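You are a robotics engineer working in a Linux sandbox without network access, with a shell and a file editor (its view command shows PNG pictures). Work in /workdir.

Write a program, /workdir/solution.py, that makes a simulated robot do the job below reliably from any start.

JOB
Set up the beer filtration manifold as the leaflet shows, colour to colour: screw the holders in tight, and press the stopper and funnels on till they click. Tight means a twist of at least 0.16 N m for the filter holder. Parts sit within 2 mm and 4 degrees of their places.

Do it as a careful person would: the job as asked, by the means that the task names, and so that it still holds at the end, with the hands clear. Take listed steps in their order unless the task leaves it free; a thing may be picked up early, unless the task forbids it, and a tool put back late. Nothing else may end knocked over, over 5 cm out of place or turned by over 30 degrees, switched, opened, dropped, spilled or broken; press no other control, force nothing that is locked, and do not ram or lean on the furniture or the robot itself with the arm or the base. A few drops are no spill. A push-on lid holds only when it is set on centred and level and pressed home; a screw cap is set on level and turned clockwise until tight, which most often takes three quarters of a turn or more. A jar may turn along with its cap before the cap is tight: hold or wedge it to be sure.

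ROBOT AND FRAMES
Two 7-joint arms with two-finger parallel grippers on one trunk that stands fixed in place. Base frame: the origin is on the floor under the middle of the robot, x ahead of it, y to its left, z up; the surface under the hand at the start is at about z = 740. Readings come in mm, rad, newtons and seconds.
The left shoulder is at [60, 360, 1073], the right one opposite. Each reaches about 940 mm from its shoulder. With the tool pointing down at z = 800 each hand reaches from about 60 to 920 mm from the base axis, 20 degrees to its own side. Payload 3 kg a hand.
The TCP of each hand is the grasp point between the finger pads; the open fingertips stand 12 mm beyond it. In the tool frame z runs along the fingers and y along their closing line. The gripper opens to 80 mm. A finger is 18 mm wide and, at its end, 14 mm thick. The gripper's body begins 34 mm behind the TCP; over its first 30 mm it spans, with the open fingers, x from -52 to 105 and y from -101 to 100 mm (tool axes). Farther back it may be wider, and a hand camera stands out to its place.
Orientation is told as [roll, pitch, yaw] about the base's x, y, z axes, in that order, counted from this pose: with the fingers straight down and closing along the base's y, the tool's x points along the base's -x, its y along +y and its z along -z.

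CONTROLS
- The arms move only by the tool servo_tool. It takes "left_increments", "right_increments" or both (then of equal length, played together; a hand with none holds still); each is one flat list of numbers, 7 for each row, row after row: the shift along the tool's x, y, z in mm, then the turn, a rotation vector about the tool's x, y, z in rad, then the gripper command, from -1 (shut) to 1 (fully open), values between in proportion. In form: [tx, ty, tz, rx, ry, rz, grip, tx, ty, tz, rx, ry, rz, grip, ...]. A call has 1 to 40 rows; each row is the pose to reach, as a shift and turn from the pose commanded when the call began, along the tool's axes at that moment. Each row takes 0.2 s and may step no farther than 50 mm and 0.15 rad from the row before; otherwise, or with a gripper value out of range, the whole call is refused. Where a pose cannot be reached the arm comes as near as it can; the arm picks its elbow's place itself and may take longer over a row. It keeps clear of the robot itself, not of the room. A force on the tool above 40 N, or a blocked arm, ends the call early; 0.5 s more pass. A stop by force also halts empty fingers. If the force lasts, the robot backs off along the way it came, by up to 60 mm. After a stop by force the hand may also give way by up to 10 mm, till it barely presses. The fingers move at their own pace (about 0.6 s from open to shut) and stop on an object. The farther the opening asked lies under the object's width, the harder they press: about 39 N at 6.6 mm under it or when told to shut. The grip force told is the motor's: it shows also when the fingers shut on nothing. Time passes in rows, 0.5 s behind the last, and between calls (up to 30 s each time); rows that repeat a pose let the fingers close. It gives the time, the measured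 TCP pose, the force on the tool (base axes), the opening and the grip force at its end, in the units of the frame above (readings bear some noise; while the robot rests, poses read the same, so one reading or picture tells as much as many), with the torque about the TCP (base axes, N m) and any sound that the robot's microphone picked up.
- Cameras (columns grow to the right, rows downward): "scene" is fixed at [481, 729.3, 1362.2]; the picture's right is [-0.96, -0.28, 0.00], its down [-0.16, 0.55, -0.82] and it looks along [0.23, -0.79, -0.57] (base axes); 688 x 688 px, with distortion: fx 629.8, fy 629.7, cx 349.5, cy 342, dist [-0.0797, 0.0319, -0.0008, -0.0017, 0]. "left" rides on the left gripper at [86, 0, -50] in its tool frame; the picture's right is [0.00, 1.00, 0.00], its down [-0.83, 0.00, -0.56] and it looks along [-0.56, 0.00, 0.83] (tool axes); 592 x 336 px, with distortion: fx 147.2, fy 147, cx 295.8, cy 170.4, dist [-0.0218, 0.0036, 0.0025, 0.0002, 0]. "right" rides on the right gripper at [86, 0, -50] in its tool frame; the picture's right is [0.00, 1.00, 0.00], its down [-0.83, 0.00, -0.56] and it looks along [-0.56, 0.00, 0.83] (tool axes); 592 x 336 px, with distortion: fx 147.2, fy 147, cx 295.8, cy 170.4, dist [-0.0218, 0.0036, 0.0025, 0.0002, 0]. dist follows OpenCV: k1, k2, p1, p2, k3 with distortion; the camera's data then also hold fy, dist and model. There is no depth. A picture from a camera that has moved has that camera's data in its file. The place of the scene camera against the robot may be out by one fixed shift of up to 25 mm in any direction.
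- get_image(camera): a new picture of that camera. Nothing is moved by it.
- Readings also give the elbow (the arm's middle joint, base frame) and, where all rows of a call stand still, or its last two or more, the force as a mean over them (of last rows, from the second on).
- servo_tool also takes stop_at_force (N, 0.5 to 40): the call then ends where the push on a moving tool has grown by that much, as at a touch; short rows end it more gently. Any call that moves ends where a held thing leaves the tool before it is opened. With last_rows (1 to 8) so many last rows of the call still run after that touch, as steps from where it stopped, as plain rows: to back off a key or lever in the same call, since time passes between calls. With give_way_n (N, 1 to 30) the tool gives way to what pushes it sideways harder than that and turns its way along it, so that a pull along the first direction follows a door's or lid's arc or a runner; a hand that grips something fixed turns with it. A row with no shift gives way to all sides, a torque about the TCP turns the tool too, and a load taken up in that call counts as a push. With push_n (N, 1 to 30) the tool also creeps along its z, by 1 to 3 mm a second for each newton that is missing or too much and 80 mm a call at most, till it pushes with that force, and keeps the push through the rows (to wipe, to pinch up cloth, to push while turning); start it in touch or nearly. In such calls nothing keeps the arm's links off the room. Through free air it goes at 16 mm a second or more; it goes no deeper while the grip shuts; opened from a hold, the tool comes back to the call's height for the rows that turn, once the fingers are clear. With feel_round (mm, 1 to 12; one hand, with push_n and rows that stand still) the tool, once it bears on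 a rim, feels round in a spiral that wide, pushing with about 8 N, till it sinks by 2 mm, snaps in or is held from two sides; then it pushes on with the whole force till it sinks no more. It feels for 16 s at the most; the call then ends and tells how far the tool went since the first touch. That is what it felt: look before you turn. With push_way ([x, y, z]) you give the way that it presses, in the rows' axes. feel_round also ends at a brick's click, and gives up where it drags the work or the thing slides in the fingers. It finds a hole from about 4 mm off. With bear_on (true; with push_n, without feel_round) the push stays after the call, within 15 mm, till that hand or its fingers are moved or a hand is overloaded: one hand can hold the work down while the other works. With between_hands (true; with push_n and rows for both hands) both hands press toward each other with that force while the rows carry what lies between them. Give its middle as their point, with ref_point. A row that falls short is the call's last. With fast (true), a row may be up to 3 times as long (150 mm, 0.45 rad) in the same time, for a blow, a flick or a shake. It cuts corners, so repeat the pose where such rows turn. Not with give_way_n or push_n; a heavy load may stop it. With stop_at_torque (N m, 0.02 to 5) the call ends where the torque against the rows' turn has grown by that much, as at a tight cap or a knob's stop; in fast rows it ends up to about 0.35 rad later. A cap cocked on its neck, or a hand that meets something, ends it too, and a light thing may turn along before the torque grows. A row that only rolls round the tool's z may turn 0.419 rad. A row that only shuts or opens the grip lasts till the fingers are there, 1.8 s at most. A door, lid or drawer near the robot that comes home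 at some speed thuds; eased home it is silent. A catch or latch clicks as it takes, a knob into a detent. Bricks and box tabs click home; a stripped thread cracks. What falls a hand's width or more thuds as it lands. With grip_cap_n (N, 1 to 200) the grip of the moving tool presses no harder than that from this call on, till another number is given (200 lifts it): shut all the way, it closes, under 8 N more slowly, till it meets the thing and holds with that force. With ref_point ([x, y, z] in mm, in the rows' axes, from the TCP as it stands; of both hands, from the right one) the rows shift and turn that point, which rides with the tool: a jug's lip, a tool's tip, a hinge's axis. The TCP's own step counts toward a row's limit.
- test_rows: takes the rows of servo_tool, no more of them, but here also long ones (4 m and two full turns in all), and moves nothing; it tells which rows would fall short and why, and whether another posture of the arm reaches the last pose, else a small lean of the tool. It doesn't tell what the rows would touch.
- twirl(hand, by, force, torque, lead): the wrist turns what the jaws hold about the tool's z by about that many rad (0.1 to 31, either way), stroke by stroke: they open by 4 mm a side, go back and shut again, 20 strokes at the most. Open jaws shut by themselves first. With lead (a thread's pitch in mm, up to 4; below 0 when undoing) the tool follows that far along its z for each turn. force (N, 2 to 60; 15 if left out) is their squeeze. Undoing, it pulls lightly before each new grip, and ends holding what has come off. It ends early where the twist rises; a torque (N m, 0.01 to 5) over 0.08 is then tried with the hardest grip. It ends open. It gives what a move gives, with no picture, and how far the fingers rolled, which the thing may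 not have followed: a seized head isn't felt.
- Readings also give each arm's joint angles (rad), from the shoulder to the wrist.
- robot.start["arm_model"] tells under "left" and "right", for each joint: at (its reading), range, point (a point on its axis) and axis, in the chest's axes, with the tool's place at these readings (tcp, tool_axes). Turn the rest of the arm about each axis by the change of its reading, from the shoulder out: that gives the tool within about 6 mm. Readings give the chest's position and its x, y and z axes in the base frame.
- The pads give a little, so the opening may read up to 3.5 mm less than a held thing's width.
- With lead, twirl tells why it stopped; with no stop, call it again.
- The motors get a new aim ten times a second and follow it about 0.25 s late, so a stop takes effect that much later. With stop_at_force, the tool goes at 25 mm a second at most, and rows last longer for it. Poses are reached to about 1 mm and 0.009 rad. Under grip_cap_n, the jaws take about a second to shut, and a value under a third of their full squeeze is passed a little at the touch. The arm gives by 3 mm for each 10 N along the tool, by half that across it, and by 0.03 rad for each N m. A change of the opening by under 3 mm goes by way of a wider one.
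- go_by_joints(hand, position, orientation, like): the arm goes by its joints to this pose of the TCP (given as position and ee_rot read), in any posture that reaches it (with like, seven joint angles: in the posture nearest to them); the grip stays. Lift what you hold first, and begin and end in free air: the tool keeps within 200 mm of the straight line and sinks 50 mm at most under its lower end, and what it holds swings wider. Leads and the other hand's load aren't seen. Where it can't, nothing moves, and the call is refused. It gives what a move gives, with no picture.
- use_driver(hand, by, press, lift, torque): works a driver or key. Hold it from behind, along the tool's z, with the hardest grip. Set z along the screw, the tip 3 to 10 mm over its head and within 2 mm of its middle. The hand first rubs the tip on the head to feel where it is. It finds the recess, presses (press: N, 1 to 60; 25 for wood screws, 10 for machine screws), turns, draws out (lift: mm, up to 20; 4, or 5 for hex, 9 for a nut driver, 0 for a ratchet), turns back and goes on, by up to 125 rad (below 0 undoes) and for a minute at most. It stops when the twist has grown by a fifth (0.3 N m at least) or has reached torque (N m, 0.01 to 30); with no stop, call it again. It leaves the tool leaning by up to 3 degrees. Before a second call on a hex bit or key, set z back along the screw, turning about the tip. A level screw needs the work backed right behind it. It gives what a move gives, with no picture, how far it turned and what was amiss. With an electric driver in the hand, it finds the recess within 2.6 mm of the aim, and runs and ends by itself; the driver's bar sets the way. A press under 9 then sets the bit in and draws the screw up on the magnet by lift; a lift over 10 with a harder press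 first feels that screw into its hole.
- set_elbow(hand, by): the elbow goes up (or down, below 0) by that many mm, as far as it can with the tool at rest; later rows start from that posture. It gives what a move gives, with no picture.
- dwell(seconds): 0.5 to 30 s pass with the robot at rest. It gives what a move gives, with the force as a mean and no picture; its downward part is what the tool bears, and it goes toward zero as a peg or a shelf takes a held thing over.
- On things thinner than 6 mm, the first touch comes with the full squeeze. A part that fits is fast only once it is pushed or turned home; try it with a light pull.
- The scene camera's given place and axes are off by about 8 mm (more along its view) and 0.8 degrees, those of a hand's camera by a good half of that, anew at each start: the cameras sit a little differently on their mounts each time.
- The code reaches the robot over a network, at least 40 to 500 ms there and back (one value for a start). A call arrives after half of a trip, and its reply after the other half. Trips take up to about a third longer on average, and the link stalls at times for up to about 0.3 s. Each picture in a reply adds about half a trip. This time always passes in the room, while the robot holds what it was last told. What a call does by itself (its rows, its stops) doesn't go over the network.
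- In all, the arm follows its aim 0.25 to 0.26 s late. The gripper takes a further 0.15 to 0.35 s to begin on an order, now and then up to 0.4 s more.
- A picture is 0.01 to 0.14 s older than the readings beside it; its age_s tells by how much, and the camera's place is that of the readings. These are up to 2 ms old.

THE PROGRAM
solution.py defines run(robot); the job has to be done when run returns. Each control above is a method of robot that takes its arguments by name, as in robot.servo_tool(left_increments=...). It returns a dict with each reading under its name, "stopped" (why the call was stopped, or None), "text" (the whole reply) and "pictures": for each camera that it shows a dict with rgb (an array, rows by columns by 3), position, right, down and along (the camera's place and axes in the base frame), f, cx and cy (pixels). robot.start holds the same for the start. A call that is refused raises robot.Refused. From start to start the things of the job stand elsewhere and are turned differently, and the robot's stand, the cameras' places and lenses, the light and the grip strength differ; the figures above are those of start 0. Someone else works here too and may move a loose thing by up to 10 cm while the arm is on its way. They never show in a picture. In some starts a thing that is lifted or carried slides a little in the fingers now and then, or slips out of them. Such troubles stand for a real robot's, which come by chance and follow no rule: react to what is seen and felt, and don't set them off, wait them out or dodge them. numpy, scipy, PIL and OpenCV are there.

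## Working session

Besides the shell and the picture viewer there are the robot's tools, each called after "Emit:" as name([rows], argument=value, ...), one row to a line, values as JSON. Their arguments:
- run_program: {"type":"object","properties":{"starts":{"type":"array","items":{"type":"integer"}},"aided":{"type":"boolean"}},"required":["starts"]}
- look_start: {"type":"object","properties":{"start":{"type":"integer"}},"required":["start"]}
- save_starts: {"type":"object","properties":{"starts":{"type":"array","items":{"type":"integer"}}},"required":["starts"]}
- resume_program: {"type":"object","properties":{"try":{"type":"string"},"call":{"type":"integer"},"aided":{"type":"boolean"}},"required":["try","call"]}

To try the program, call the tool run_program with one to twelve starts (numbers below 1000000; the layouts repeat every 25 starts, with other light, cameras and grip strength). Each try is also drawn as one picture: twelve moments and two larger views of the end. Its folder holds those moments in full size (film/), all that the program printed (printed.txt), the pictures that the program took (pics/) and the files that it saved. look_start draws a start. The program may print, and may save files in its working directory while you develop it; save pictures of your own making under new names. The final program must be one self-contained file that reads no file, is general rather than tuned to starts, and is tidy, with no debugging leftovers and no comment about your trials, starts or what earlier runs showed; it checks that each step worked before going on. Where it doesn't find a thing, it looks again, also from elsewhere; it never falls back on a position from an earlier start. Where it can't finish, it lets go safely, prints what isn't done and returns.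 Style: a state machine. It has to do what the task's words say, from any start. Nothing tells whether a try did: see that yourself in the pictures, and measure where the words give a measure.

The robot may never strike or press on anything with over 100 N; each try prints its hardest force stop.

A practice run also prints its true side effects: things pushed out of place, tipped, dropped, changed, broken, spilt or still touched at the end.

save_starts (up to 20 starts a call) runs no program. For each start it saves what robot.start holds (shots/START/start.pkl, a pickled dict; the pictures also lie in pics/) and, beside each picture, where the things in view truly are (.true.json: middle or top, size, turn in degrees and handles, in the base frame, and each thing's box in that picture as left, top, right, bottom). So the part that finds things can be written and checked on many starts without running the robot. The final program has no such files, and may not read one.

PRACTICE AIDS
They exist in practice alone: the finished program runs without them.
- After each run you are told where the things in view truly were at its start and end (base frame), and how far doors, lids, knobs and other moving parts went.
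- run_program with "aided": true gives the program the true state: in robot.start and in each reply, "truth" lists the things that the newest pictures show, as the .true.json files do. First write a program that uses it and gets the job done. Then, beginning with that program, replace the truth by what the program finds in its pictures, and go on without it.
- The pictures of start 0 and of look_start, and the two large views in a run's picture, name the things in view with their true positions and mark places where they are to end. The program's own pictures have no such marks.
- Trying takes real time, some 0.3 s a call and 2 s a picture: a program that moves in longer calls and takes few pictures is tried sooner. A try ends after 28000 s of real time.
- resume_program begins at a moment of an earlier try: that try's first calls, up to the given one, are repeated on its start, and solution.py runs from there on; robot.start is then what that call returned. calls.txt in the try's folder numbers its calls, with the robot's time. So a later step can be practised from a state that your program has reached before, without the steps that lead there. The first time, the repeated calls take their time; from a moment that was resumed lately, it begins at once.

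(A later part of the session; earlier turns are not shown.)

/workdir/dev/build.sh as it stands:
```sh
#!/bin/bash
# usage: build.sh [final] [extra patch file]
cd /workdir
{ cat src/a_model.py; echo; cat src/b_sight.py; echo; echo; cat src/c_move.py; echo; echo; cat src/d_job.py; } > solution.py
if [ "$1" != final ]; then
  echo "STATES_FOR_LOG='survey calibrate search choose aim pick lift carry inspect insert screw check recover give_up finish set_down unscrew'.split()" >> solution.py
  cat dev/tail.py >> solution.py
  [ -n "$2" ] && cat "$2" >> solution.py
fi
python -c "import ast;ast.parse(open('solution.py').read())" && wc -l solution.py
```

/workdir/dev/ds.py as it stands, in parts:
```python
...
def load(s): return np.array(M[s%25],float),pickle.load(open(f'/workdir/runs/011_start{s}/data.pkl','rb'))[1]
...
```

```bash
cd /workdir && cat src/d_job.py; cat dev/tail.py; cat dev/p_drop.py
```

```text
# ---------------------------------------------------------------------------- the job

class Stuck(Exception):
    """The job can't be taken any further."""


class Job:
    """The state machine. Each state is a method that does its part and gives the next state."""

    MOST_DETOURS = 12  # for one step

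    def __init__(self, robot):
        self.robot = robot
        self.arms = [Arm(robot, "left"), Arm(robot, "right")]
        self.bench = Bench()
        self.steps = list(STEPS)
        self.pictures = []
        self.arm = self.plan = None
        self.port = None  # where the plan leads; None: to a spot on the bench
        self.grip = None  # the held part's top in the tool frame
        self.banned = []  # (side, yaw) of grips that went wrong
        self.detours = 0

    def run(self):
        state = self.survey
        while state:
            try:
                state = state() if self.detours <= self.MOST_DETOURS else self.give_up()
            except (Trouble, self.robot.Refused) as trouble:
                print(f"{state.__name__}: {trouble}")
                self.detours += 1
                state = self.recover
            except Stuck as reason:
                print(reason)
                state = self.give_up

    # ---- helpers

    @property
    def part(self):
        return self.plan.part

    def holds(self):
        return -4 < self.arm.width - self.part.kind.width < 2

    def hand(self):
        """The outline of the working hand with what it holds, in the tool frame, with room for that to slide."""
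        if self.grip is None:
            return hand_outline(self.arm.opening)
        kind = self.part.kind
        foot = kind.radius * spokes(np.linspace(0, 2 * np.pi, 12, endpoint=False)) - (kind.height + 8) * UP
        return np.vstack([hand_outline(kind.width), self.grip + foot @ self.plan.place.axes])

    def use(self, arm):
        """Makes this arm the working one, once the other is out of its way."""
        if self.arm not in (None, arm):
            self.travel(self.arm.park)
        self.arm = arm

    def use_near(self, spot):
        """Changes to the arm on the spot's side, unless the working one gets there with ease."""
        if self.arm.sign * spot[1] < -150 or np.linalg.norm(spot[:2] - self.arm.shoulder[:2]) > 720:
            self.use(self.arms[int(spot[1] < 0)])

    def travel(self, goal):
        """Takes the working hand to goal over the things on the bench, and feels its way down among them."""
        arm = self.arm
        for pose in plan_way(arm, goal, self.hand(), self.bench.posts()):
            arm.move(pose, 15 if arm.position[2] < SAFE_Z else 40)
        arm.move(goal.at_least(SAFE_Z + 15))
        if arm.position[2] > goal.position[2] + 3 and arm.feel(goal.position[2], 5, 6):
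            raise Trouble("the hand was stopped on its way down")

    def look_from(self, pose):
        self.arm.set_fingers(80)
        self.travel(self.arm.within_reach(pose))
        return self.arm.look()

    def overview(self, spot, yaw, height):
        """A picture with the camera this high over the bench and a little short of the spot."""
        return self.look_from(holding(CAMERA, np.r_[spot[:2], BENCH + height] - 40 * spokes(yaw), yaw, 0.0))

    def come_over(self, opening, tips_z):
        """Brings upright fingers, opened that wide, over the part in its port, their tips at that height."""
        posts = self.bench.posts(without=[self.part])
        for arm in sorted(self.arms, key=lambda arm: arm is not self.arm):
            grip = best_grip(arm, self.part, self.plan.goal, UP, 0.0, posts)
            if grip:
                self.use(arm)
                arm.set_fingers(opening)
                pose = grip[1]._replace(position=np.r_[self.plan.goal[:2], tips_z + 12])
                self.travel(pose)
                arm.align(pose)
                return
        raise Stuck(f"no hand gets over the {self.port} port")

    def let_go(self):
        self.arm.set_fingers(self.part.kind.width + FINGER_ROOM)
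        self.grip = None
        self.arm.move(self.arm.pose.shifted((self.part.depth + 15) * UP), 8)

    # ---- getting to know the bench

    def survey(self):
        """Looks over the bench from the robot's side until it has found the manifold."""
        for arm in self.arms:
            arm.move(arm.park)
            self.pictures.append(arm.look())
        for x, y in [(430, 130), (560, 200), (400, 20), (620, 60)]:
            for arm in self.arms:
                arm.move(arm.park._replace(position=np.array([x, y * arm.sign, 1000.0])))
                self.pictures.append(arm.look())
                arm.move(arm.park)
            if self.bench.find_ports(self.pictures):
                self.bench.find_leaflet(self.pictures)
                return self.calibrate
        raise Stuck("the manifold wasn't found")

    def calibrate(self):
        """Shows each hand's camera the ports from several sides, which tells its mount and their places."""
        views = [(0, 0, 250), (40, 1.4, 200), (45, 0.3, 185), (-45, -0.2, 185), (-20, -1.4, 200), (0, -2.6, 210)]
        for arm in self.arms:
            self.use(arm)
            self.pictures.append(self.overview(self.bench.middle + [-20, 330 * arm.sign], 0.0, 260))
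            close = [self.overview(self.bench.middle + [0, y * arm.sign], yaw * arm.sign, height + 8 * self.detours)
                     for y, yaw, height in views]
            self.pictures += close
            if not self.bench.calibrate(close):
                raise Trouble(f"the {arm.side} camera's pictures of the ports don't agree")
        self.bench.take_stock(self.pictures)
        self.bench.find_leaflet(self.pictures)
        self.pictures = []
        return self.choose

    def search(self):
        """Looks afresh for the parts whose place isn't known: round where one was last seen, then all over."""
        missing = [part for part in self.bench.parts if part.top is None]
        near = next((part.last_seen[:2] for part in missing if part.last_seen is not None), self.bench.middle)
        spots = self.bench.middle + lattice((-170, 60), (-420, -210, 0, 210, 420))
        views = [(near, 0.8), (near, -0.8)] + [(spot, 0.0) for spot in sorted(spots, key=lambda spot: np.linalg.norm(spot - near))]
        fresh = []
        for spot, turn in views:
            self.use_near(spot)
            fresh.append(self.overview(spot, heading(spot - self.arm.shoulder[:2]) + turn, 220))
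            if len(fresh) > 1:
                missing = self.bench.take_stock(fresh)
            if not missing:
                return self.choose
        raise Stuck("not found: " + ", ".join(map(str, missing)))

    def inspect(self):
        """Looks from three sides at a part that may have fallen, to tell its height and its slant."""
        part = next(part for part in self.bench.loose if part.axis is None)
        self.use_near(part.top)
        self.arm.set_fingers(80)
        ahead = heading(part.top - self.arm.shoulder) + 0.4 * self.detours % 1
        pictures = [self.look_from(plan_view(self.arm, part.kind, part.top, ahead + turn * self.arm.sign, self.bench.posts(), 65))
                    for turn in (0.9, -0.9, -2.7)]
        agreement, top, axis = find_pose(pictures, part.kind.edges, part.top, self.bench.beside(part))
        self.seen = agreement, top, axis
        if agreement < 0.22:
            part.ruled_out.append(part.top)
            part.top = None
            raise Trouble(f"the {part} can't be made out")
        part.top, part.axis = top, axis
        return self.choose

    # ---- planning

    def choose(self):
        """Plans the next step, or else a move that makes room for it."""
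        bench = self.bench
        if not self.steps:
            return self.finish
        if any(part.top is None for part in bench.parts):
            return self.search
        if any(part.axis is None for part in bench.parts):
            return self.inspect
        kind, self.port = self.steps[0]
        goal = bench.over(self.port, BENCH + kind.home)
        parts = [part for part in bench.loose if part.suits(kind, self.port)]
        self.plan = cheapest(plan_transfer(self.arms, part, goal, bench.posts([part]), self.banned) for part in parts)
        for part in self.shut_in() if self.plan else self.in_the_way(parts, goal):
            aside = self.plan_aside(part)
            if aside:
                self.plan, self.port = aside, None
                self.detours += 1
                break
        if self.plan:
            return self.aim
        if not self.banned:
            raise Stuck(f"there is no way to bring the {kind.name} to the {self.port} port")
        self.banned = []
        return self.choose

    def shut_in(self):
        """The loose parts that would be hard to get at once the planned one is in its place."""
        goal = self.plan.goal
        posts = np.vstack([self.bench.posts(without=self.bench.loose), np.r_[goal[:2], self.part.kind.radius, goal[2]]])
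        for part in self.bench.loose:
            if part is not self.part and np.linalg.norm((part.top - goal)[:2]) < 130:
                ports = [port for kind, port in self.steps[1:] if part.suits(kind, port)]
                plan = plan_transfer(self.arms, part, self.bench.over(ports[-1], BENCH + part.kind.home), posts)
                if not plan or plan.cost > 22:
                    yield part

    def in_the_way(self, parts, goal):
        """For each of these parts, the loose one that keeps the hand from it; failing that, the part itself."""
        for part in parts:
            plan = plan_transfer(self.arms, part, goal, self.bench.posts(without=self.bench.loose), self.banned)
            if plan:
                hand = plan.arm.outline(plan.pick, hand_outline(part.kind.width + FINGER_ROOM))
                others = [other for other in self.bench.loose if other is not part]
                yield from sorted(others, key=lambda other: gaps(hand, other.post[None]).min())[:1]
        yield from parts

    def plan_aside(self, part):
        plans = (plan_transfer(self.arms, part, spot, self.bench.posts([part]), self.banned) for spot in self.bench.free_spots(part))
        return next(filter(None, plans), None)

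    # ---- one part's way to its place

    def aim(self):
        """Has a close look at the part and at what is round it, and settles the grip."""
        part, bench = self.part, self.bench
        self.use(self.plan.arm)
        self.arm.set_fingers(80)
        pic = self.look_from(plan_view(self.arm, part.kind, part.top, self.plan.pick.yaw, bench.posts()))
        top, share = pic.fit(part.kind.edges, part.top, 14, bench.beside(part), part.axis)
        self.seen = share, top
        if share < 0.27:
            part.ruled_out.append(part.top)
            part.lose()
            raise Trouble(f"the {part} isn't where it was")
        bench.settle(part, top)
        bench.update(pic, but=part)
        plan = plan_transfer([self.arm], part, self.plan.goal, bench.posts([part]), self.banned)
        if plan is None or any(other.top is None for other in bench.parts):
            self.detours += 1
            return self.choose
        self.plan = plan
        return self.pick

    def pick(self):
        """Checks the part's place once more from right over it, and takes hold of it."""
        arm, part, kind, pose = self.arm, self.part, self.part.kind, self.plan.pick
        self.banned.append((arm.side, pose.yaw))
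        arm.set_fingers(kind.width + FINGER_ROOM)
        self.travel(pose.shifted((part.depth + 18) * UP))
        pic, others = arm.look(), self.bench.beside(part)
        top, share = pic.fit(kind.edges, part.top, 8, others, part.axis)
        self.seen = share, top
        in_view = pic.likeness(kind.looks, part.colour, part.top[None], pic.veil(others))[1][0] > 0.7
        if in_view and share < 0.2:
            self.banned.pop()
            part.lose()
            raise Trouble(f"the {part} has gone")
        if in_view and share > 0.3 and np.linalg.norm(top - part.top) > 3.5:
            self.banned.pop()
            part.doubt()
            raise Trouble(f"the {part} doesn't stand as it seemed to")
        arm.align(pose)
        if arm.feel(pose.position[2], 2, 5) and arm.position[2] - pose.position[2] > 0.4 * part.depth:
            raise Trouble(f"the fingers met something round the {part}")
        arm.align(pose)
        arm.set_fingers(0, grip_cap_n=kind.squeeze)
        if not self.holds():
            part.doubt()
            raise Trouble(f"the fingers missed the {part}")
        self.banned.pop()
        self.grip = (part.top - arm.position) @ tool_axes(*arm.angles) * [1, 0, 1]
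        part.lose()
        return self.lift

    def lift(self):
        """Draws the part gently off its stand, stepping away from the manifold if it catches."""
        arm, bench = self.arm, self.bench
        away = np.r_[bench.back * np.sign(bench.back @ (arm.position[:2] - bench.middle)), 0]
        for _ in range(4):
            if not arm.feel(self.plan.pick.position[2] + 30, 4, 10):
                return self.carry
            if not self.holds():
                break
            arm.move(arm.pose.shifted(4 * away), 2)
        raise Trouble(f"the {self.part} didn't come up")

    def carry(self):
        """Brings the part to just over its place."""
        _, yaw, tilt = self.plan.place
        self.travel(holding(self.grip, self.plan.goal + (self.part.kind.entry + 14) * UP, yaw, tilt))
        if not self.holds():
            raise Trouble(f"the {self.part} has slipped out")
        return self.insert if self.port else self.set_down

    def set_down(self):
        """Stands the part on the bench."""
        part, (_, yaw, tilt) = self.part, self.plan.place
        self.arm.press(holding(self.grip, self.plan.goal, yaw, tilt).position[2], 4)
        self.let_go()
        part.top, part.axis, part.fallen = self.plan.goal, UP, part.kind in ON_STANDS
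        return self.choose

    def insert(self):
        """Sets the part into its seat and presses it down."""
        arm, part, kind, (_, yaw, tilt) = self.arm, self.part, self.part.kind, self.plan.place
        seat = holding(self.grip, self.plan.goal + THREAD * (kind is HOLDER) * UP, yaw, tilt)
        arm.align(seat)
        if not arm.feel(seat.position[2] + kind.entry + 4, 2, 4):
            arm.align(seat)
        clicked = arm.press(seat.position[2], kind.press)
        high = arm.position[2] - seat.position[2] > 2.5
        if self.holds() and not clicked and (high or kind in CLICKING):
            arm.feel_round(kind.press)
        if not self.holds():
            raise Trouble(f"the {part} has slipped out")
        self.let_go()
        part.top, part.axis, part.port = self.plan.goal, UP, self.port
        return self.screw if kind is HOLDER else self.check

    def screw(self):
        """Turns the holder clockwise until it is tight."""
        top = self.plan.goal[2] + THREAD
        self.come_over(HOLDER.width + FINGER_ROOM, top + 12)
        arm = self.arm
        if arm.feel(top - HOLDER.depth + 12, 2, 5):
            raise Trouble(f"the fingers met something round the {self.part}")
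        for _ in range(3):
            arm.reply = self.robot.twirl(hand=arm.side, by=15, force=20, torque=0.24, lead=3)
            arm.opening = arm.width
            if "torque asked for" in (arm.reply["stopped"] or ""):
                self.let_go()
                return self.check
        raise Trouble(f"the {self.part} doesn't get tight")

    def check(self):
        """Presses on the part with the fingertips, which beds it down and tells whether it sits at its height."""
        part, kind, top = self.part, self.part.kind, self.plan.goal[2]
        self.come_over(kind.pat, top + 16)
        self.arm.press(top + 12, kind.press)
        error = self.arm.position[2] - 12 - top
        self.seen = error
        self.arm.move(self.arm.pose.at_least(top + 32), 8)
        if not -2.5 < error < 1.2:
            part.doubt()
            raise Trouble(f"the {part} sits {error:+.1f} mm off its height")
        self.steps.pop(0)
        self.banned, self.detours = [], 0
        return self.choose

    # ---- troubles and the end

    def recover(self):
        """Gets the hand clear and notes what is no longer sure, to try the step again."""
        arm = self.arm
        if arm is None:
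            return self.survey
        arm.rest()
        if self.grip is not None and self.holds():
            arm.feel(arm.position[2] + 20, 4, 15)
            return self.carry
        if self.grip is not None:
            self.grip, self.part.last_seen = None, arm.position
            self.part.doubt()
        arm.set_fingers(min(80, arm.width + 8))
        arm.move(arm.pose.shifted(20 * UP).at_least(SAFE_Z + 15), 10)
        if self.pictures:
            return self.calibrate
        return self.choose

    def give_up(self):
        print("Not done: " + ", ".join(f"{kind.name} at the {port} port" for kind, port in self.steps))
        return None

    def finish(self):
        self.travel(self.arm.park)
        print("The manifold is set up.")
        return None


def run(robot):
    Job(robot).run()


# ======== development tail (not part of the final program) ========
import pickle, time, traceback
np.set_printoptions(precision=1, suppress=True, linewidth=200)
_NM = {'filter holder': 'holder', 'filter funnel': 'funnel', 'funnel lid': 'lid', 'rubber stopper': 'stopper', 'sintered disc': 'disc', 'gasket ring': 'gasket'}
_G = {'truth': [], 'job': None, 'state': '', 'data': [], 'n': 0, 'log': None, 't': 0}
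def _log(*a):
    print(*a, file=_G['log'], flush=True)
class _Proxy:
    def __init__(self, robot):
        self._r = robot; self.start = robot.start; self.Refused = robot.Refused
    def __getattr__(self, name):
        f = getattr(self._r, name)
        def g(**k):
            r = f(**k); _G['n'] += 1
            if 'truth' in r: _G['truth'] = r['truth']
            _G['t'] = r.get('time_s', _G['t'])
            side = k.get('hand') or ('left' if 'left_increments' in k else 'right' if 'right_increments' in k else None)
            if side:
                opts = {a: b for a, b in k.items() if 'increments' not in a and a != 'hand'}
                heard = [l for l in r['text'].split('\n') if 'heard' in l or 'rolled' in l or 'reach' in l or 'felt' in l]
                rows = k.get(side + '_increments', [0] * 7)
                _log(f"      #{_G['n']} t{_G['t']:.0f} {name[:5]} {side[0]} n{len(rows)//7} {opts or ''} p{np.array(r[side+'_position'])} r{np.round(r[side+'_ee_rot'],3).tolist()} F{np.array(r[side+'_force'])} w{r[side+'_grip_width']:.1f} {(r['stopped'] or '').split(';')[0].replace('the force on the tool changed by as much as was asked', 'FORCE')[:110]} {heard or ''}")
                if 'feel_round' in k: _log('   FEEL', [l for l in r['text'].split('\n') if not l.startswith(('left', 'right', 'chest', 'time', 'truth'))][:4])
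                job = _G['job']
                if job.grip is not None and _G['truth']:
                    R = tool_axes(*np.array(r[side + '_ee_rot'])[::-1]); top = np.array(r[side + '_position']) + R @ job.grip; t = _true(job.part.kind, top)
                    if t:
                        d = (np.r_[t['centre'][:2], t['foot_top_z'][1]] - top) @ R
                        if np.linalg.norm(d) > 3.2 or t['tilt'] > 4: _log(f"   SLID {job.part} {d} tilt {t['tilt']} tooltilt {r[side + '_ee_rot'][1]:.2f}")
            return r
        return g
def _true(kind, near):
    c = [t for t in _G['truth'] if _NM.get(t['name']) == kind.name]
    if not c: return None
    t = min(c, key=lambda t: np.linalg.norm(np.array(t['centre'])[:2] - near[:2]))
    return t
def _desc(t, ref):
    if t is None: return 'no truth'
    return f"true-d {np.array(t['centre'])[:2] - ref[:2]} top-d {t['foot_top_z'][1] - ref[2]:.1f} tilt {t.get('tilt')}"
_look0 = Arm.look
def _look(self):
    pic = _look0(self); job = _G['job']
    _G['data'].append(dict(state=_G['state'], side=self.side, shot=pic.shot, tcp=pic.tcp, tool=pic.tool, width=pic.width, truth=_G['truth'], n=_G['n'],
                           shift=self.mount.shift, turn=self.mount.turn, kind=job.plan and job.part.kind.name, colour=job.plan and job.part.colour, grip=job.grip, goal=job.plan and job.plan.goal, flags=[(p.fallen, p.axis, p.stand, p.last_seen) for p in job.bench.parts],
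                           middle=job.bench.middle, bearing=job.bench.bearing, tops=[(p.kind.name, p.colour, p.top, p.port) for p in job.bench.parts]))
    _log(f"      #{_G['n']} picture {len(_G['data'])-1}")
    if job.grip is not None:
        top = pic.tcp + pic.tool @ job.grip; t = _true(job.part.kind, top)
        if t:
            d = (np.r_[t['centre'][:2], t['foot_top_z'][1]] - top) @ pic.tool
            _log(f"   held {job.part}: slid(tool) {d} tilt {t.get('tilt')}")
    return pic
Arm.look = _look
def _wrap(name):
    f = getattr(Job, name)
    def g(self):
        _G['state'] = name; t0 = time.process_time()
        _log(f"[{name}] t{_G['t']:.0f} #{_G['n']} {self.part if self.plan else ''} {self.port or ''} {self.arm.side if self.arm else ''}")
        self.seen = None; who = next((p for p in self.bench.loose if p.axis is None), None) if name == 'inspect' else self.plan and self.part
        try:
            nxt = f(self)
        except Exception as e:
            _log(f"   !! {type(e).__name__} {e}"); raise
        finally:
            if self.seen is not None and name == 'check': _log(f"   pat {who} {self.seen:.1f} {_desc(_true(who.kind, self.plan.goal), self.plan.goal)}")
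            elif self.seen is not None:
                t = _true(who.kind, self.seen[1])
                _log(f"   seen {who} {self.seen[0]:.2f} at {self.seen[1]} {np.round(self.seen[2:], 2).tolist() or ''} {_desc(t, self.seen[1])} {t and t['centre']}")
        if name in ('choose', 'aim') and self.plan: _log(f"   plan {self.part} {self.plan.arm.side} c{self.plan.cost:.1f} pick {self.plan.pick.position} y{self.plan.pick.yaw:.2f} t{self.plan.pick.tilt} place y{self.plan.place.yaw:.2f}")
        if name in ('calibrate', 'search'): _log('   middle', np.round(self.bench.middle, 2).tolist(), round(float(self.bench.bearing - np.pi / 2) * 95, 2), [(str(p), p.top) for p in self.bench.parts if not p.port])
        if time.process_time() - t0 > 2: _log(f"   cpu {time.process_time() - t0:.1f}")
        return nxt
    g.__name__ = name
    setattr(Job, name, g)
for _n in STATES_FOR_LOG:
    if hasattr(Job, _n): _wrap(_n)
def run(robot):
    _G['log'] = open('log.txt', 'w')
    job = _G['job'] = Job(_Proxy(robot))
    try:
        job.run()
    except Exception:
        traceback.print_exc(); _log(traceback.format_exc())
    finally:
        pickle.dump(_G['data'], open('data.pkl', 'wb'))
# dev patch: drop flat parts (and others) on purpose after the lift, with a random side step
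_rng = np.random.default_rng(int(time.time() * 1000) % 100000)
_lift0 = Job.lift; _dropped = []
def _lift(self):
    nxt = _lift0(self)
    if self.part.kind.name in DROP and _dropped.count(self.steps[0]) < DROP[self.part.kind.name]:
        _dropped.append(self.steps[0]); a = self.arm
        a.move(a.pose.shifted(np.r_[_rng.uniform(-1, 1, 2) * SIDE, _rng.uniform(*DZ)]), 15)
        a.set_fingers(self.part.kind.width + 6); a.set_fingers(0)
        _log('   DROPPED', self.part); raise Trouble('dropped on purpose')
    return nxt
_lift.__name__ = 'lift'; Job.lift = _lift
DROP = {'disc': 1, 'gasket': 1}; SIDE = 50; DZ = (0, 15)
```

```bash
cd /workdir && dev/build.sh dev
```

```text
1264 solution.py
```

Emit:
run_program(starts=[8,17,10], aided=true)

```text
start 8: the program ran to its end; ended at 1094 s after 444 calls; force stops 0; side effects: none; picture: runs/017_start8/film.png
truly, at the start (base frame, mm): sintered disc middle [649.0, -293.0, 757.0], turned -73.0 degrees; gasket ring middle [582.0, -313.0, 755.0], turned -73.0 degrees; funnel lid middle [655.0, -80.0, 752.0], turned -178.0 degrees; sintered disc middle [673.0, -374.0, 757.0], turned -73.0 degrees; gasket ring middle [605.0, -394.0, 755.0], turned -73.0 degrees; funnel lid middle [547.0, -76.0, 752.0], turned -81.0 degrees; filter holder middle [624.0, 323.0, 769.0], turned -59.0 degrees; filter funnel middle [478.0, 313.0, 779.0], turned -133.0 degrees; filter holder middle [670.0, 245.0, 769.0], turned -59.0 degrees; filter funnel middle [426.0, 189.0, 779.0], turned 35.0 degrees; rubber stopper middle [471.0, 14.0, 755.0], turned 156.0 degrees; drying board middle [627.0, -343.0, 746.0], turned -73.0 degrees; socket block middle [647.0, 284.0, 752.0], turned -59.0 degrees; manifold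 leaflet middle [853.0, 73.0, 873.0], turned -96.0 degrees
truly, at the end (base frame, mm): funnel lid middle [610.0, 86.0, 917.0], turned -165.0 degrees; funnel lid middle [610.0, -105.0, 917.0], turned -87.0 degrees; filter holder middle [610.0, 85.0, 817.0], turned -66.0 degrees; filter funnel middle [610.0, 85.0, 872.0], turned -144.0 degrees; filter holder middle [610.0, -105.0, 817.0], turned -73.0 degrees; filter funnel middle [610.0, -105.0, 872.0], turned 29.0 degrees; rubber stopper middle [610.0, -10.0, 813.0], turned 163.0 degrees; air filter middle [465.0, 595.0, 769.0], turned -90.0 degrees; stirrer motor middle [580.0, 620.0, 778.0], turned -90.0 degrees; drying board middle [627.0, -343.0, 746.0], turned -73.0 degrees; socket block middle [648.0, 284.0, 752.0], turned -59.0 degrees; sparger tube middle [685.0, 645.0, 829.0], turned -90.0 degrees; hose plug middle [406.0, -708.0, 748.0], turned 0.0 degrees; peg board middle [465.0, 720.0, 749.0], turned -90.0 degrees; hose plug middle [466.0, -748.0, 748.0], turned 0.0 degrees; probe rack middle [685.0, 720.0, 801.0], turned -90.0 degrees
The manifold is set up.

start 17: the program ran to its end; ended at 1114 s after 464 calls; force stops 0; side effects: none; picture: runs/017_start17/film.png
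truly, at the start (base frame, mm): sintered disc middle [601.0, -168.0, 757.0], turned -113.0 degrees; gasket ring middle [537.0, -140.0, 755.0], turned -113.0 degrees; funnel lid middle [707.0, 50.0, 752.0], turned -90.0 degrees; sintered disc middle [568.0, -245.0, 757.0], turned -113.0 degrees; gasket ring middle [504.0, -217.0, 755.0], turned -113.0 degrees; funnel lid middle [608.0, 86.0, 752.0], turned -151.0 degrees; filter holder middle [599.0, 371.0, 769.0], turned -128.0 degrees; filter funnel middle [447.0, 330.0, 779.0], turned -155.0 degrees; filter holder middle [543.0, 300.0, 769.0], turned -128.0 degrees; filter funnel middle [481.0, 86.0, 779.0], turned 57.0 degrees; rubber stopper middle [762.0, 268.0, 755.0], turned 137.0 degrees; drying board middle [553.0, -192.0, 746.0], turned -113.0 degrees; socket block middle [571.0, 335.0, 752.0], turned -128.0 degrees; manifold leaflet middle [918.0, -68.0, 873.0], turned -85.0 degrees
truly, at the end (base frame, mm): funnel lid middle [661.0, 135.0, 917.0], turned -122.0 degrees; funnel lid middle [659.0, -55.0, 917.0], turned -162.0 degrees; filter holder middle [660.0, 135.0, 817.0], turned -131.0 degrees; filter funnel middle [660.0, 135.0, 872.0], turned -162.0 degrees; filter holder middle [660.0, -55.0, 817.0], turned -128.0 degrees; filter funnel middle [660.0, -55.0, 872.0], turned 55.0 degrees; rubber stopper middle [660.0, 40.0, 813.0], turned 128.0 degrees; socket block middle [571.0, 335.0, 752.0], turned -128.0 degrees; hose plug middle [456.0, -658.0, 748.0], turned 0.0 degrees; drying board middle [553.0, -192.0, 746.0], turned -113.0 degrees; hose plug middle [516.0, -698.0, 748.0], turned 0.0 degrees
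pick: the stopper has gone
The manifold is set up.

start 10: the program ran to its end; ended at 1018 s after 445 calls; force stops 0; side effects: none; picture: runs/017_start10/film.png
truly, at the start (base frame, mm): sintered disc middle [716.0, -218.0, 757.0], turned -86.0 degrees; gasket ring middle [646.0, -224.0, 755.0], turned -86.0 degrees; funnel lid middle [525.0, -234.0, 752.0], turned 76.0 degrees; sintered disc middle [722.0, -302.0, 757.0], turned -86.0 degrees; gasket ring middle [653.0, -307.0, 755.0], turned -86.0 degrees; funnel lid middle [767.0, -120.0, 752.0], turned -158.0 degrees; filter holder middle [723.0, 384.0, 769.0], turned -123.0 degrees; filter funnel middle [522.0, 314.0, 779.0], turned -162.0 degrees; filter holder middle [674.0, 308.0, 769.0], turned -123.0 degrees; filter funnel middle [719.0, 79.0, 779.0], turned -83.0 degrees; rubber stopper middle [791.0, -30.0, 755.0], turned -112.0 degrees; socket block middle [698.0, 346.0, 752.0], turned -123.0 degrees; drying board middle [684.0, -263.0, 746.0], turned -86.0 degrees
truly, at the end (base frame, mm): sintered disc middle [661.0, -55.0, 841.0], turned -53.0 degrees; gasket ring middle [661.0, -55.0, 843.0], turned -64.0 degrees; funnel lid middle [525.0, -234.0, 752.0], turned 76.0 degrees; sintered disc middle [660.0, 135.0, 841.0], turned -69.0 degrees; gasket ring middle [659.0, 135.0, 843.0], turned -69.0 degrees; funnel lid middle [767.0, -120.0, 752.0], turned -158.0 degrees; filter holder middle [660.0, 135.0, 817.0], turned -128.0 degrees; filter funnel middle [633.0, 209.0, 768.0], turned -74.0 degrees; filter holder middle [660.0, -55.0, 817.0], turned -127.0 degrees; filter funnel middle [719.0, 79.0, 779.0], turned -83.0 degrees; rubber stopper middle [660.0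, 40.0, 813.0], turned -85.0 degrees; drying board middle [684.0, -263.0, 746.0], turned -86.0 degrees; air filter middle [515.0, 645.0, 769.0], turned -90.0 degrees; hose plug middle [456.0, -658.0, 748.0], turned 0.0 degrees; hose plug middle [516.0, -698.0, 748.0], turned 0.0 degrees; air filter middle [515.0, 700.0, 769.0], turned -90.0 degrees
carry: the left arm was stopped: stopped in row 9 (left hand): the held thing left the tool; the commanded pose is now the measured one
inspect: the blue funnel can't be made out
inspect: the blue funnel can't be made out
not found: blue funnel
Not done: funnel at the blue port, funnel at the red port, lid at the blue port, lid at the red port
```

```bash
cd /workdir && for s in 8 17 10; do echo == $s; grep -E "pat |!!|SLID|FEEL|set_down|cpu" runs/017_start$s/log.txt | cut -c1-170; done; grep -n -B14 -A22 "held thing left" runs/017_start10/log.txt | cut -c1-230
```

```text
== 8
   cpu 17.1
   pat blue holder 0.7 true-d [-0.1  0. ] top-d 0.0 tilt 0
   cpu 3.0
[set_down] t313 #119 lid  right
   pat red holder 0.6 true-d [0. 0.] top-d 0.0 tilt 0
   pat stopper 0.4 true-d [-0.  0.] top-d 0.0 tilt 0
   pat disc 0.3 true-d [-0.1  0. ] top-d 0.4 tilt 0
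   pat disc 0.4 true-d [0. 0.] top-d 0.4 tilt 0
   pat gasket 0.4 true-d [0.9 0. ] top-d 0.0 tilt 0
   pat gasket 0.5 true-d [0. 0.] top-d 0.0 tilt 0
   pat blue funnel 0.4 true-d [-0.1  0. ] top-d 0.0 tilt 0
   pat red funnel 0.3 true-d [0. 0.] top-d 0.0 tilt 0
   pat lid 0.7 true-d [-0.1  1. ] top-d 0.0 tilt 0
   pat lid 0.6 true-d [0. 0.] top-d 0.0 tilt 0
== 17
   cpu 17.8
   SLID blue holder [-0.7  0.6  4. ] tilt 1 tooltilt 0.00
   SLID blue holder [-0.2  0.3  4.7] tilt 0 tooltilt 0.00
   SLID blue holder [-0.3  0.3  4.1] tilt 0 tooltilt 0.00
   SLID blue holder [-0.4 -0.2  4.8] tilt 0 tooltilt 0.00
   FEEL ['the left tool went since the first touch: [0.0, 0.0, 0.0]', 'stopped in row 2 (left hand): it sank and bears again, or is held from two sides; the commanded pos
   SLID blue holder [-0.5 -0.1  4.7] tilt 0 tooltilt -0.01
   SLID blue holder [-0.4 -0.1  4.8] tilt 0 tooltilt -0.01
   pat blue holder 0.5 true-d [-0.   0.1] top-d 0.0 tilt 0
   pat red holder 0.6 true-d [0.1 0.1] top-d 0.0 tilt 0
   !! Trouble the stopper has gone
   pat stopper 0.3 true-d [0.  0.1] top-d 0.0 tilt 0
   cpu 2.3
   pat disc 0.4 true-d [-0.   0.1] top-d 0.4 tilt 0
   pat disc 0.3 true-d [0.1 0.1] top-d 0.4 tilt 0
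   pat gasket 0.5 true-d [-0.   0.1] top-d 0.0 tilt 0
   FEEL ['the right tool went since the first touch: [-1.9, 0.3, -1.1]']
   pat gasket 0.4 true-d [-0.9  1.1] top-d 0.0 tilt 0
   cpu 3.9
[set_down] t812 #323 lid  left
   pat blue funnel 0.5 true-d [-0.   0.1] top-d 0.0 tilt 0
   pat red funnel 0.5 true-d [0.1 0.1] top-d 0.0 tilt 0
   pat lid 0.7 true-d [1.  0.1] top-d 0.0 tilt 0
   FEEL ['the left tool went since the first touch: [-2.0, 0.8, 0.1]', 'stopped in row 2 (left hand): it sank and bears again, or is held from two sides; the commanded po
   SLID lid [0.7 0.3 3.3] tilt 0 tooltilt -0.36
   pat lid 0.5 true-d [-0.9  0.1] top-d 0.0 tilt 0
== 10
   cpu 16.9
   pat blue holder 0.5 true-d [ 0.4 -0.1] top-d 0.0 tilt 0
   FEEL ['the left tool went since the first touch: [0.0, 0.0, 0.0]', 'stopped in row 2 (left hand): it sank and bears again, or is held from two sides; the commanded pos
   pat red holder 0.5 true-d [ 0.2 -0.1] top-d 0.0 tilt 0
   pat stopper 0.5 true-d [ 0.3 -0.1] top-d 0.0 tilt 0
   pat disc 0.4 true-d [0.4 0.9] top-d 0.4 tilt 0
   pat disc 0.3 true-d [ 0.2 -0.1] top-d 0.4 tilt 0
   pat gasket 0.5 true-d [-0.6 -0.1] top-d 0.0 tilt 0
   FEEL ['the right tool went since the first touch: [-2.6, -1.4, -0.7]']
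   SLID gasket [-4.1 -0.2 -2.4] tilt 5 tooltilt 0.00
   SLID gasket [-4.3  0.5  1.6] tilt 0 tooltilt 0.00
   pat gasket 0.6 true-d [ 1.2 -0.1] top-d 0.0 tilt 0
   SLID blue funnel [ 20.8  48.9 141.8] tilt 91 tooltilt 0.00
   !! Trouble the left arm was stopped: stopped in row 9 (left hand): the held thing left the tool; the commanded pose is now the measured one
   !! Trouble the blue funnel can't be made out
   !! Trouble the blue funnel can't be made out
   !! Stuck not found: blue funnel
373-      #320 t778 servo l n1  p[521.1 314.3 848.3] r[-0.007, 0.0, -0.098] F[-0.1 -0.2 -0.2] w66.3  
374-      #323 picture 33
375-      #324 t783 servo l n1  p[522.2 314.1 847.3] r[0.002, 0.005, -0.103] F[ 0.7  0.2 -0.7] w66.3  
376-      #325 t787 servo l n18 {'stop_at_force': 5} p[521.3 314.1 813.4] r[0.002, 0.005, -0.103] F[ 0.4 -0.1  0.7] w66.3  
377-      #326 t788 servo l n1  p[521.4 314.2 813.6] r[0.002, 0.004, -0.103] F[0.5 0.2 0.1] w66.3  
378-      #327 t789 servo l n1  p[521.4 314.2 813.7] r[-0.002, -0.005, -0.094] F[1.  0.  1.4] w66.3  
379-      #328 t790 servo l n1  p[521.3 314.2 813.6] r[-0.002, -0.004, -0.103] F[-0.5  0.6  0.5] w66.3  
380-      #329 t791 servo l n1  p[522.8 313.7 813.4] r[0.002, 0.005, -0.103] F[ 0.  -0.1  0.6] w66.3  
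381-      #330 t793 servo l n3 {'grip_cap_n': 200} p[522.9 313.6 813.5] r[0.002, 0.005, -0.103] F[-0.6  0.4 -0.1] w53.2  
382-   seen blue funnel 0.61 at [522.5 313.6 818. ]  true-d [-0.5  0.4] top-d 0.0 tilt 0 [522.0, 314.0, 779.0]
383-[lift] t793 #330 blue funnel blue left
384-      #331 t796 servo l n8 {'stop_at_force': 10} p[523.3 314.  843. ] r[0.002, 0.005, -0.103] F[-0.8  0.5 -1.7] w53.2  
385-[carry] t796 #331 blue funnel blue left
386-      #332 t798 servo l n7  p[523.5 314.  945. ] r[0.002, 0.005, -0.103] F[-0.1  0.3 -0.2] w53.2  
387:      #333 t800 servo l n10  p[645.5 156.4 944. ] r[0.004, 0.003, -0.185] F[-0.2  0.1 -1.1] w0.0 stopped in row 9 (left hand): the held thing left the tool ['heard: thud']
388-   SLID blue funnel [ 20.8  48.9 141.8] tilt 91 tooltilt 0.00
389:   !! Trouble the left arm was stopped: stopped in row 9 (left hand): the held thing left the tool; the commanded pose is now the measured one
390-[recover] t800 #333 blue funnel blue left
391-      #336 t805 servo l n3  p[644.6 158.1 945.1] r[0.004, 0.003, -0.183] F[ 0.1 -0.3  0. ] w8.2  
392-      #337 t807 servo l n6  p[644.3 158.1 963.9] r[0.004, 0.003, -0.183] F[ 0.8  0.  -1.3] w8.2  
393-[choose] t807 #337 blue funnel blue left
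394-   plan blue funnel left c0.7 pick [522.2 313.6 813. ] y-0.10 t0.0 place y-0.20
395-[search] t807 #337 blue funnel blue left
396-      #338 t809 servo l n3  p[644.3 158.1 963.9] r[0.004, 0.003, -0.183] F[ 0.  -1.  -0.1] w80.0  
397-      #339 t812 servo l n10  p[686.3 179.  910.9] r[0.0, 0.0, 0.473] F[ 0.9 -0.2 -0.5] w80.0  
398-      #341 picture 34
399-      #342 t818 servo l n17  p[664.  116.1 909.6] r[-0.005, -0.002, -1.136] F[ 0.3 -0.7 -0.2] w80.0  
400-      #344 picture 35
401-      #345 t823 servo l n12  p[765.2 242.2 910.7] r[-0.002, -0.002, -0.171] F[0.4 1.1 0.6] w80.0  
402-      #348 picture 36
403-      #349 t829 servo l n10  p[762.8  21.3 909.4] r[0.0, -0.002, -0.445] F[0.4 0.2 0. ] w80.0  
404-      #351 picture 37
405-      #352 t834 servo l n12  p[535.5 238.4 911.3] r[0.002, 0.005, -0.255] F[ 0.3  1.  -0.2] w80.0  
406-      #354 picture 38
407-      #355 t839 servo l n10  p[525.2  12.4 909.9] r[0.001, 0.003, -0.635] F[ 0.5  0.2 -0.6] w80.0  
408-      #357 picture 39
409-   middle [659.7, 40.09] 0.13 [('blue funnel', array([620. , 200.1, 818. ])), ('red funnel', array([720. ,  80.1, 818. ])), ('lid', array([ 767.1, -120.1,  765. ])), ('lid', array([ 524. , -231.9,  765. ]))]
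410-[choose] t840 #357 blue funnel blue left
411-   plan blue funnel left c0.7 pick [522.2 313.6 813. ] y-0.10 t0.0 place y-0.20
```

View /workdir/runs/017_start10/film.png

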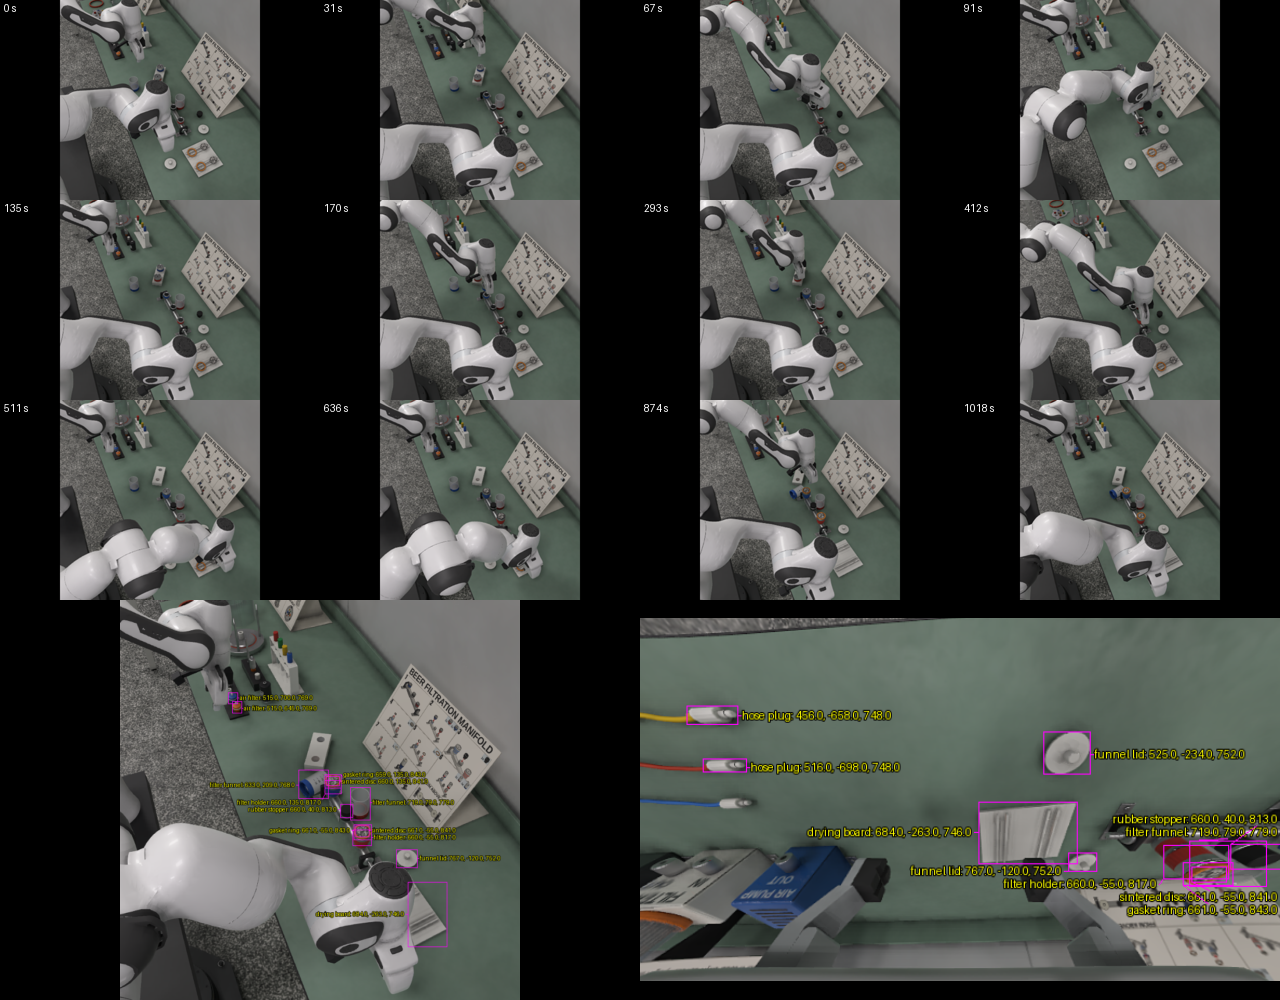

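```bash
cd /workdir && grep -B7 -A5 "FEEL" runs/017_start10/log.txt | cut -c1-200 | tail -32; echo; grep -B6 -A3 "FEEL" runs/017_start17/log.txt | cut -c1-200 | tail -22
```

```text
      #134 t312 servo l n1  p[658.2 -54.7 869.6] r[-0.002, 0.007, -0.286] F[-0.1 -0.5 -1.9] w45.7  
[insert] t312 #134 red holder red left
      #135 t314 servo l n1  p[659.1 -55.  870.5] r[-0.004, -0.002, -0.286] F[-0.5  0.3 -1.6] w45.4  
      #136 t315 servo l n4 {'stop_at_force': 4} p[659.9 -56.2 865.6] r[-0.004, -0.002, -0.286] F[-0.5 -0.3 -1. ] w45.7  
      #137 t316 servo l n1  p[659.5 -55.2 865.6] r[0.005, -0.003, -0.277] F[ 0.2 -0.7 -1.2] w45.7  
      #138 t322 servo l n40 {'stop_at_force': 6} p[660.  -55.4 849.7] r[0.007, 0.0, -0.277] F[-0.5  0.5 -0.6] w45.7 stopped in row 25 (left hand): FORCE 
      #139 t328 servo l n2 {'push_n': 6, 'feel_round': 4, 'push_way': [1.0842021724855044e-19, -0.006999942833473393, 0.9999755001000417]} p[659.4 -54.9 843.3] r[0.005, -0.005, -0.286] F[-0.8 -0.6  1.
   FEEL ['the left tool went since the first touch: [0.0, 0.0, 0.0]', 'stopped in row 2 (left hand): it sank and bears again, or is held from two sides; the commanded pose is now the measured one']
      #140 t330 servo l n3  p[659.4 -55.  843.4] r[0.005, -0.005, -0.286] F[-0.5  0.8  0.3] w59.8  
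      #141 t333 servo l n8  p[659.  -56.1 872.4] r[0.005, -0.005, -0.285] F[0.2 0.5 0. ] w59.8  
[screw] t333 #141 red holder red left
      #142 t334 servo l n1  p[659.7 -54.7 872.8] r[-0.003, -0.006, -0.286] F[-0.6  0.4  0.4] w59.8  
      #143 t338 servo l n15 {'stop_at_force': 5} p[659.  -55.6 843.5] r[-0.003, -0.006, -0.284] F[-0.4 -0.2  0.3] w59.8  
--
      #298 t718 servo r n1  p[660.6 -55.4 869.8] r[-0.002, 0.003, 0.314] F[-0.2 -0.2  0.1] w44.6  
      #299 t719 servo r n1  p[659.3 -55.2 869.6] r[-0.002, 0.003, 0.312] F[ 0.   0.3 -0.6] w44.6  
      #300 t721 servo r n6 {'stop_at_force': 4} p[659.5 -54.2 859.7] r[-0.002, 0.003, 0.312] F[0.5 0.8 0.3] w44.6  
      #301 t722 servo r n1  p[660.5 -54.3 859.8] r[0.0, -0.005, 0.307] F[-0.6 -0.6 -0.3] w44.6  
      #302 t723 servo r n1  p[660.1 -55.3 859.5] r[0.0, -0.005, 0.307] F[-0.2  0.   0.1] w44.6  
      #303 t727 servo r n20 {'stop_at_force': 5} p[659.3 -55.9 852.7] r[0.0, -0.004, 0.307] F[ 0.2 -0.8  0.9] w44.6 stopped in row 15 (right hand): FORCE 
      #304 t744 servo r n2 {'push_n': 5, 'feel_round': 4, 'push_way': [0.003999989333341867, -0.0, 0.9999920000106666]} p[656.8 -57.  851.6] r[0.033, 0.002, 0.267] F[-4.   0.9  6.1] w44.3  
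   FEEL ['the right tool went since the first touch: [-2.6, -1.4, -0.7]']
   SLID gasket [-4.1 -0.2 -2.4] tilt 5 tooltilt 0.00
      #305 t747 servo r n3  p[656.8 -56.9 851.6] r[0.035, 0.002, 0.267] F[-0.5  0.4  0. ] w59.1  
   SLID gasket [-4.3  0.5  1.6] tilt 0 tooltilt 0.00
      #306 t749 servo r n7  p[658.3 -59.1 871. ] r[-0.007, 0.0, 0.267] F[0.5 0.3 0.3] w59.1  
      #307 t750 servo r n1  p[658.2 -56.9 873. ] r[0.005, 0.002, 0.267] F[ 0.8  0.6 -0.8] w59.1  

--
      #292 t724 servo r n1  p[659.  -55.1 859.3] r[-0.002, -0.007, 0.31] F[ 0.2  0.  -0.1] w43.4  
      #293 t725 servo r n1  p[659.2 -55.2 859.1] r[0.002, 0.005, 0.311] F[-0.6 -0.6  0.7] w43.4  
      #294 t726 servo r n1  p[660.6 -54.8 860.1] r[0.002, 0.005, 0.311] F[0.2 0.7 0.3] w43.4  
      #295 t727 servo r n1  p[659.5 -54.3 860.2] r[-0.002, -0.007, 0.311] F[-0.7  0.9  0.2] w43.4  
      #296 t731 servo r n19 {'stop_at_force': 5} p[659.9 -54.6 853.8] r[-0.002, -0.007, 0.311] F[0.5 0.  0.6] w44.0 stopped in row 15 (right hand): FORCE 
      #297 t748 servo r n2 {'push_n': 5, 'feel_round': 4, 'push_way': [0.006999942833473392, 0.001999949666899683, 0.999973500149708]} p[658.2 -54.2 852.4] r[-0.009, -0.012, 0.262] F[ 5.4 -5.1  5.2] w
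   FEEL ['the right tool went since the first touch: [-1.9, 0.3, -1.1]']
      #298 t750 servo r n3  p[658.4 -54.3 852.4] r[-0.01, -0.012, 0.262] F[-0.1  0.4  0.4] w59.6  
      #299 t753 servo r n7  p[655.1 -51.1 870.8] r[0.009, -0.008, 0.27] F[-0.5  1.  -0.6] w59.6  
      #300 t754 servo r n1  p[658.6 -53.9 873. ] r[0.002, -0.014, 0.261] F[ 0.3 -0.5 -0.4] w59.6  
--
      #451 t1078 servo l n1  p[660.7 -54.7 944.4] r[0.005, -0.351, -0.283] F[0.3 0.3 0.1] w12.6  
      #452 t1079 servo l n1  p[660.1 -55.1 944.4] r[-0.004, -0.347, -0.288] F[-0.3  1.  -0.1] w12.6  
      #453 t1080 servo l n1  p[661.4 -55.  944.5] r[0.007, -0.351, -0.283] F[0.4 0.2 0.2] w12.6  
      #454 t1081 servo l n1  p[661.  -55.7 944.7] r[-0.007, -0.356, -0.288] F[ 0.6 -1.3  0.5] w12.6  
      #455 t1085 servo l n24 {'stop_at_force': 8} p[661.  -55.8 936.3] r[-0.007, -0.356, -0.288] F[-0.1  0.4  0.9] w12.6 stopped in row 17 (left hand): FORCE 
      #456 t1091 servo l n2 {'push_n': 8, 'feel_round': 4, 'push_way': [0.34852783777316104, 0.00656103542572626, 0.937275465971081]} p[659.2 -55.3 936.4] r[-0.005, -0.363, -0.277] F[ 1.4 -0.8  1.1] w
   FEEL ['the left tool went since the first touch: [-2.0, 0.8, 0.1]', 'stopped in row 2 (left hand): it sank and bears again, or is held from two sides; the commanded pose is now the measured one']
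      #457 t1093 servo l n3  p[659.2 -55.3 936.4] r[-0.005, -0.363, -0.277] F[-0.1 -0.9 -0.1] w27.6  
   SLID lid [0.7 0.3 3.3] tilt 0 tooltilt -0.36
      #458 t1095 servo l n8  p[659.1 -55.1 962.4] r[-0.005, -0.363, -0.277] F[-0.6 -1.   0.4] w27.6  
```

```bash
cd /workdir && cat dev/rd.py dev/mont.py && python - <<'E'
import pickle
d=pickle.load(open('runs/017_start10/data.pkl','rb'))
print(len(d))
for t in d[36]['truth']:
    if t['name'] in('filter funnel','funnel lid','rubber stopper','filter holder'): print(t)
E
```

```text
import pickle,glob,sys,numpy as np,cv2
src=''.join(open('/workdir/src/'+f).read() for f in('a_model.py','b_sight.py','c_move.py'))
exec(compile(src,'src','exec'))
from mont import mont
np.set_printoptions(precision=2,suppress=True,linewidth=200)
NM={'filter holder':'holder','filter funnel':'funnel','funnel lid':'lid','rubber stopper':'stopper','sintered disc':'disc','gasket ring':'gasket'}
KINDS={k.name:k for k in(HOLDER,STOPPER,DISC,GASKET,FUNNEL,LID)}
class Mt: pass
def loadrun(run):
    D=pickle.load(open(f'/workdir/runs/{run}/data.pkl','rb'))
    last={}
    for e in D: last[e['side']]=e
    for i,e in enumerate(D):
        m=Mt(); m.shift,m.turn=last[e['side']]['shift'],last[e['side']]['turn']
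        e['P']=Picture(e['shot'],m,e['tcp'],e['tool'],e['width']); e['run']=run; e['i']=i
    return D
def tops(e,name):
    return [np.r_[t['centre'][:2],t['foot_top_z'][1]] for t in e['truth'] if NM.get(t['name'])==name]
def crop(e,top,half=40,size=240,label=None):
    P=e['P']; c=P.project(top[None])[0]; r=half*P.shot['f']/np.linalg.norm(P.origin-top)*1.1
    A=np.array([[size/2/r,0,size/2-c[0]*size/2/r],[0,size/2/r,size/2-c[1]*size/2/r]])
    im=cv2.warpAffine(P.shot['rgb'][...,::-1].copy(),A,(size,size),flags=cv2.INTER_CUBIC)
    cv2.putText(im,label or f"{e['run'][9:]}/{e['i']} {e['state']}",(3,12),0,0.42,(0,255,255),1)
    return im,A
import sys,cv2,numpy as np
def mont(files,out,cols=2,scale=1.6,crop=None):
    ims=[]
    for f in files:
        im=cv2.imread(f) if isinstance(f,str) else f
        if crop: im=im[crop[1]:crop[3],crop[0]:crop[2]]
        im=cv2.resize(im,None,fx=scale,fy=scale,interpolation=cv2.INTER_CUBIC)
        if isinstance(f,str): cv2.putText(im,f.split('/')[-1],(3,14),0,0.5,(0,255,255),1)
        ims.append(im)
    h=max(i.shape[0] for i in ims); w=max(i.shape[1] for i in ims)
    ims=[cv2.copyMakeBorder(i,0,h-i.shape[0],0,w-i.shape[1],0) for i in ims]
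    while len(ims)%cols: ims.append(ims[0]*0)
    cv2.imwrite(out,np.vstack([np.hstack(ims[i:i+cols]) for i in range(0,len(ims),cols)]))
if __name__=='__main__':
    a=sys.argv
    crop=None if a[4]=='-' else list(map(int,a[4].split(',')))
    mont(a[5:],a[1],int(a[2]),float(a[3]),crop)
64
{'name': 'funnel lid', 'centre': [525.0, -234.0, 752.0], 'size': [56.0, 56.0, 25.0], 'yaw': 76.0, 'tilt': 0, 'foot_top_z': [740.0, 765.0]}
{'name': 'funnel lid', 'centre': [767.0, -120.0, 752.0], 'size': [56.0, 56.0, 25.0], 'yaw': -158.0, 'tilt': 0, 'foot_top_z': [740.0, 765.0]}
{'name': 'filter holder', 'centre': [660.0, 135.0, 817.0], 'size': [46.0, 46.0, 46.0], 'yaw': -128.0, 'tilt': 0, 'foot_top_z': [794.0, 840.0]}
{'name': 'filter funnel', 'centre': [633.0, 209.0, 768.0], 'size': [56.0, 56.0, 78.0], 'yaw': -74.0, 'tilt': 91, 'foot_top_z': [729.0, 807.0]}
{'name': 'filter holder', 'centre': [660.0, -55.0, 817.0], 'size': [46.0, 46.0, 46.0], 'yaw': -127.0, 'tilt': 0, 'foot_top_z': [794.0, 840.0]}
{'name': 'filter funnel', 'centre': [719.0, 79.0, 779.0], 'size': [56.0, 56.0, 78.0], 'yaw': -83.0, 'tilt': 0, 'foot_top_z': [740.0, 818.0]}
{'name': 'rubber stopper', 'centre': [660.0, 40.0, 813.0], 'size': [32.0, 32.0, 30.0], 'yaw': -85.0, 'tilt': 0, 'foot_top_z': [798.0, 828.0]}
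```

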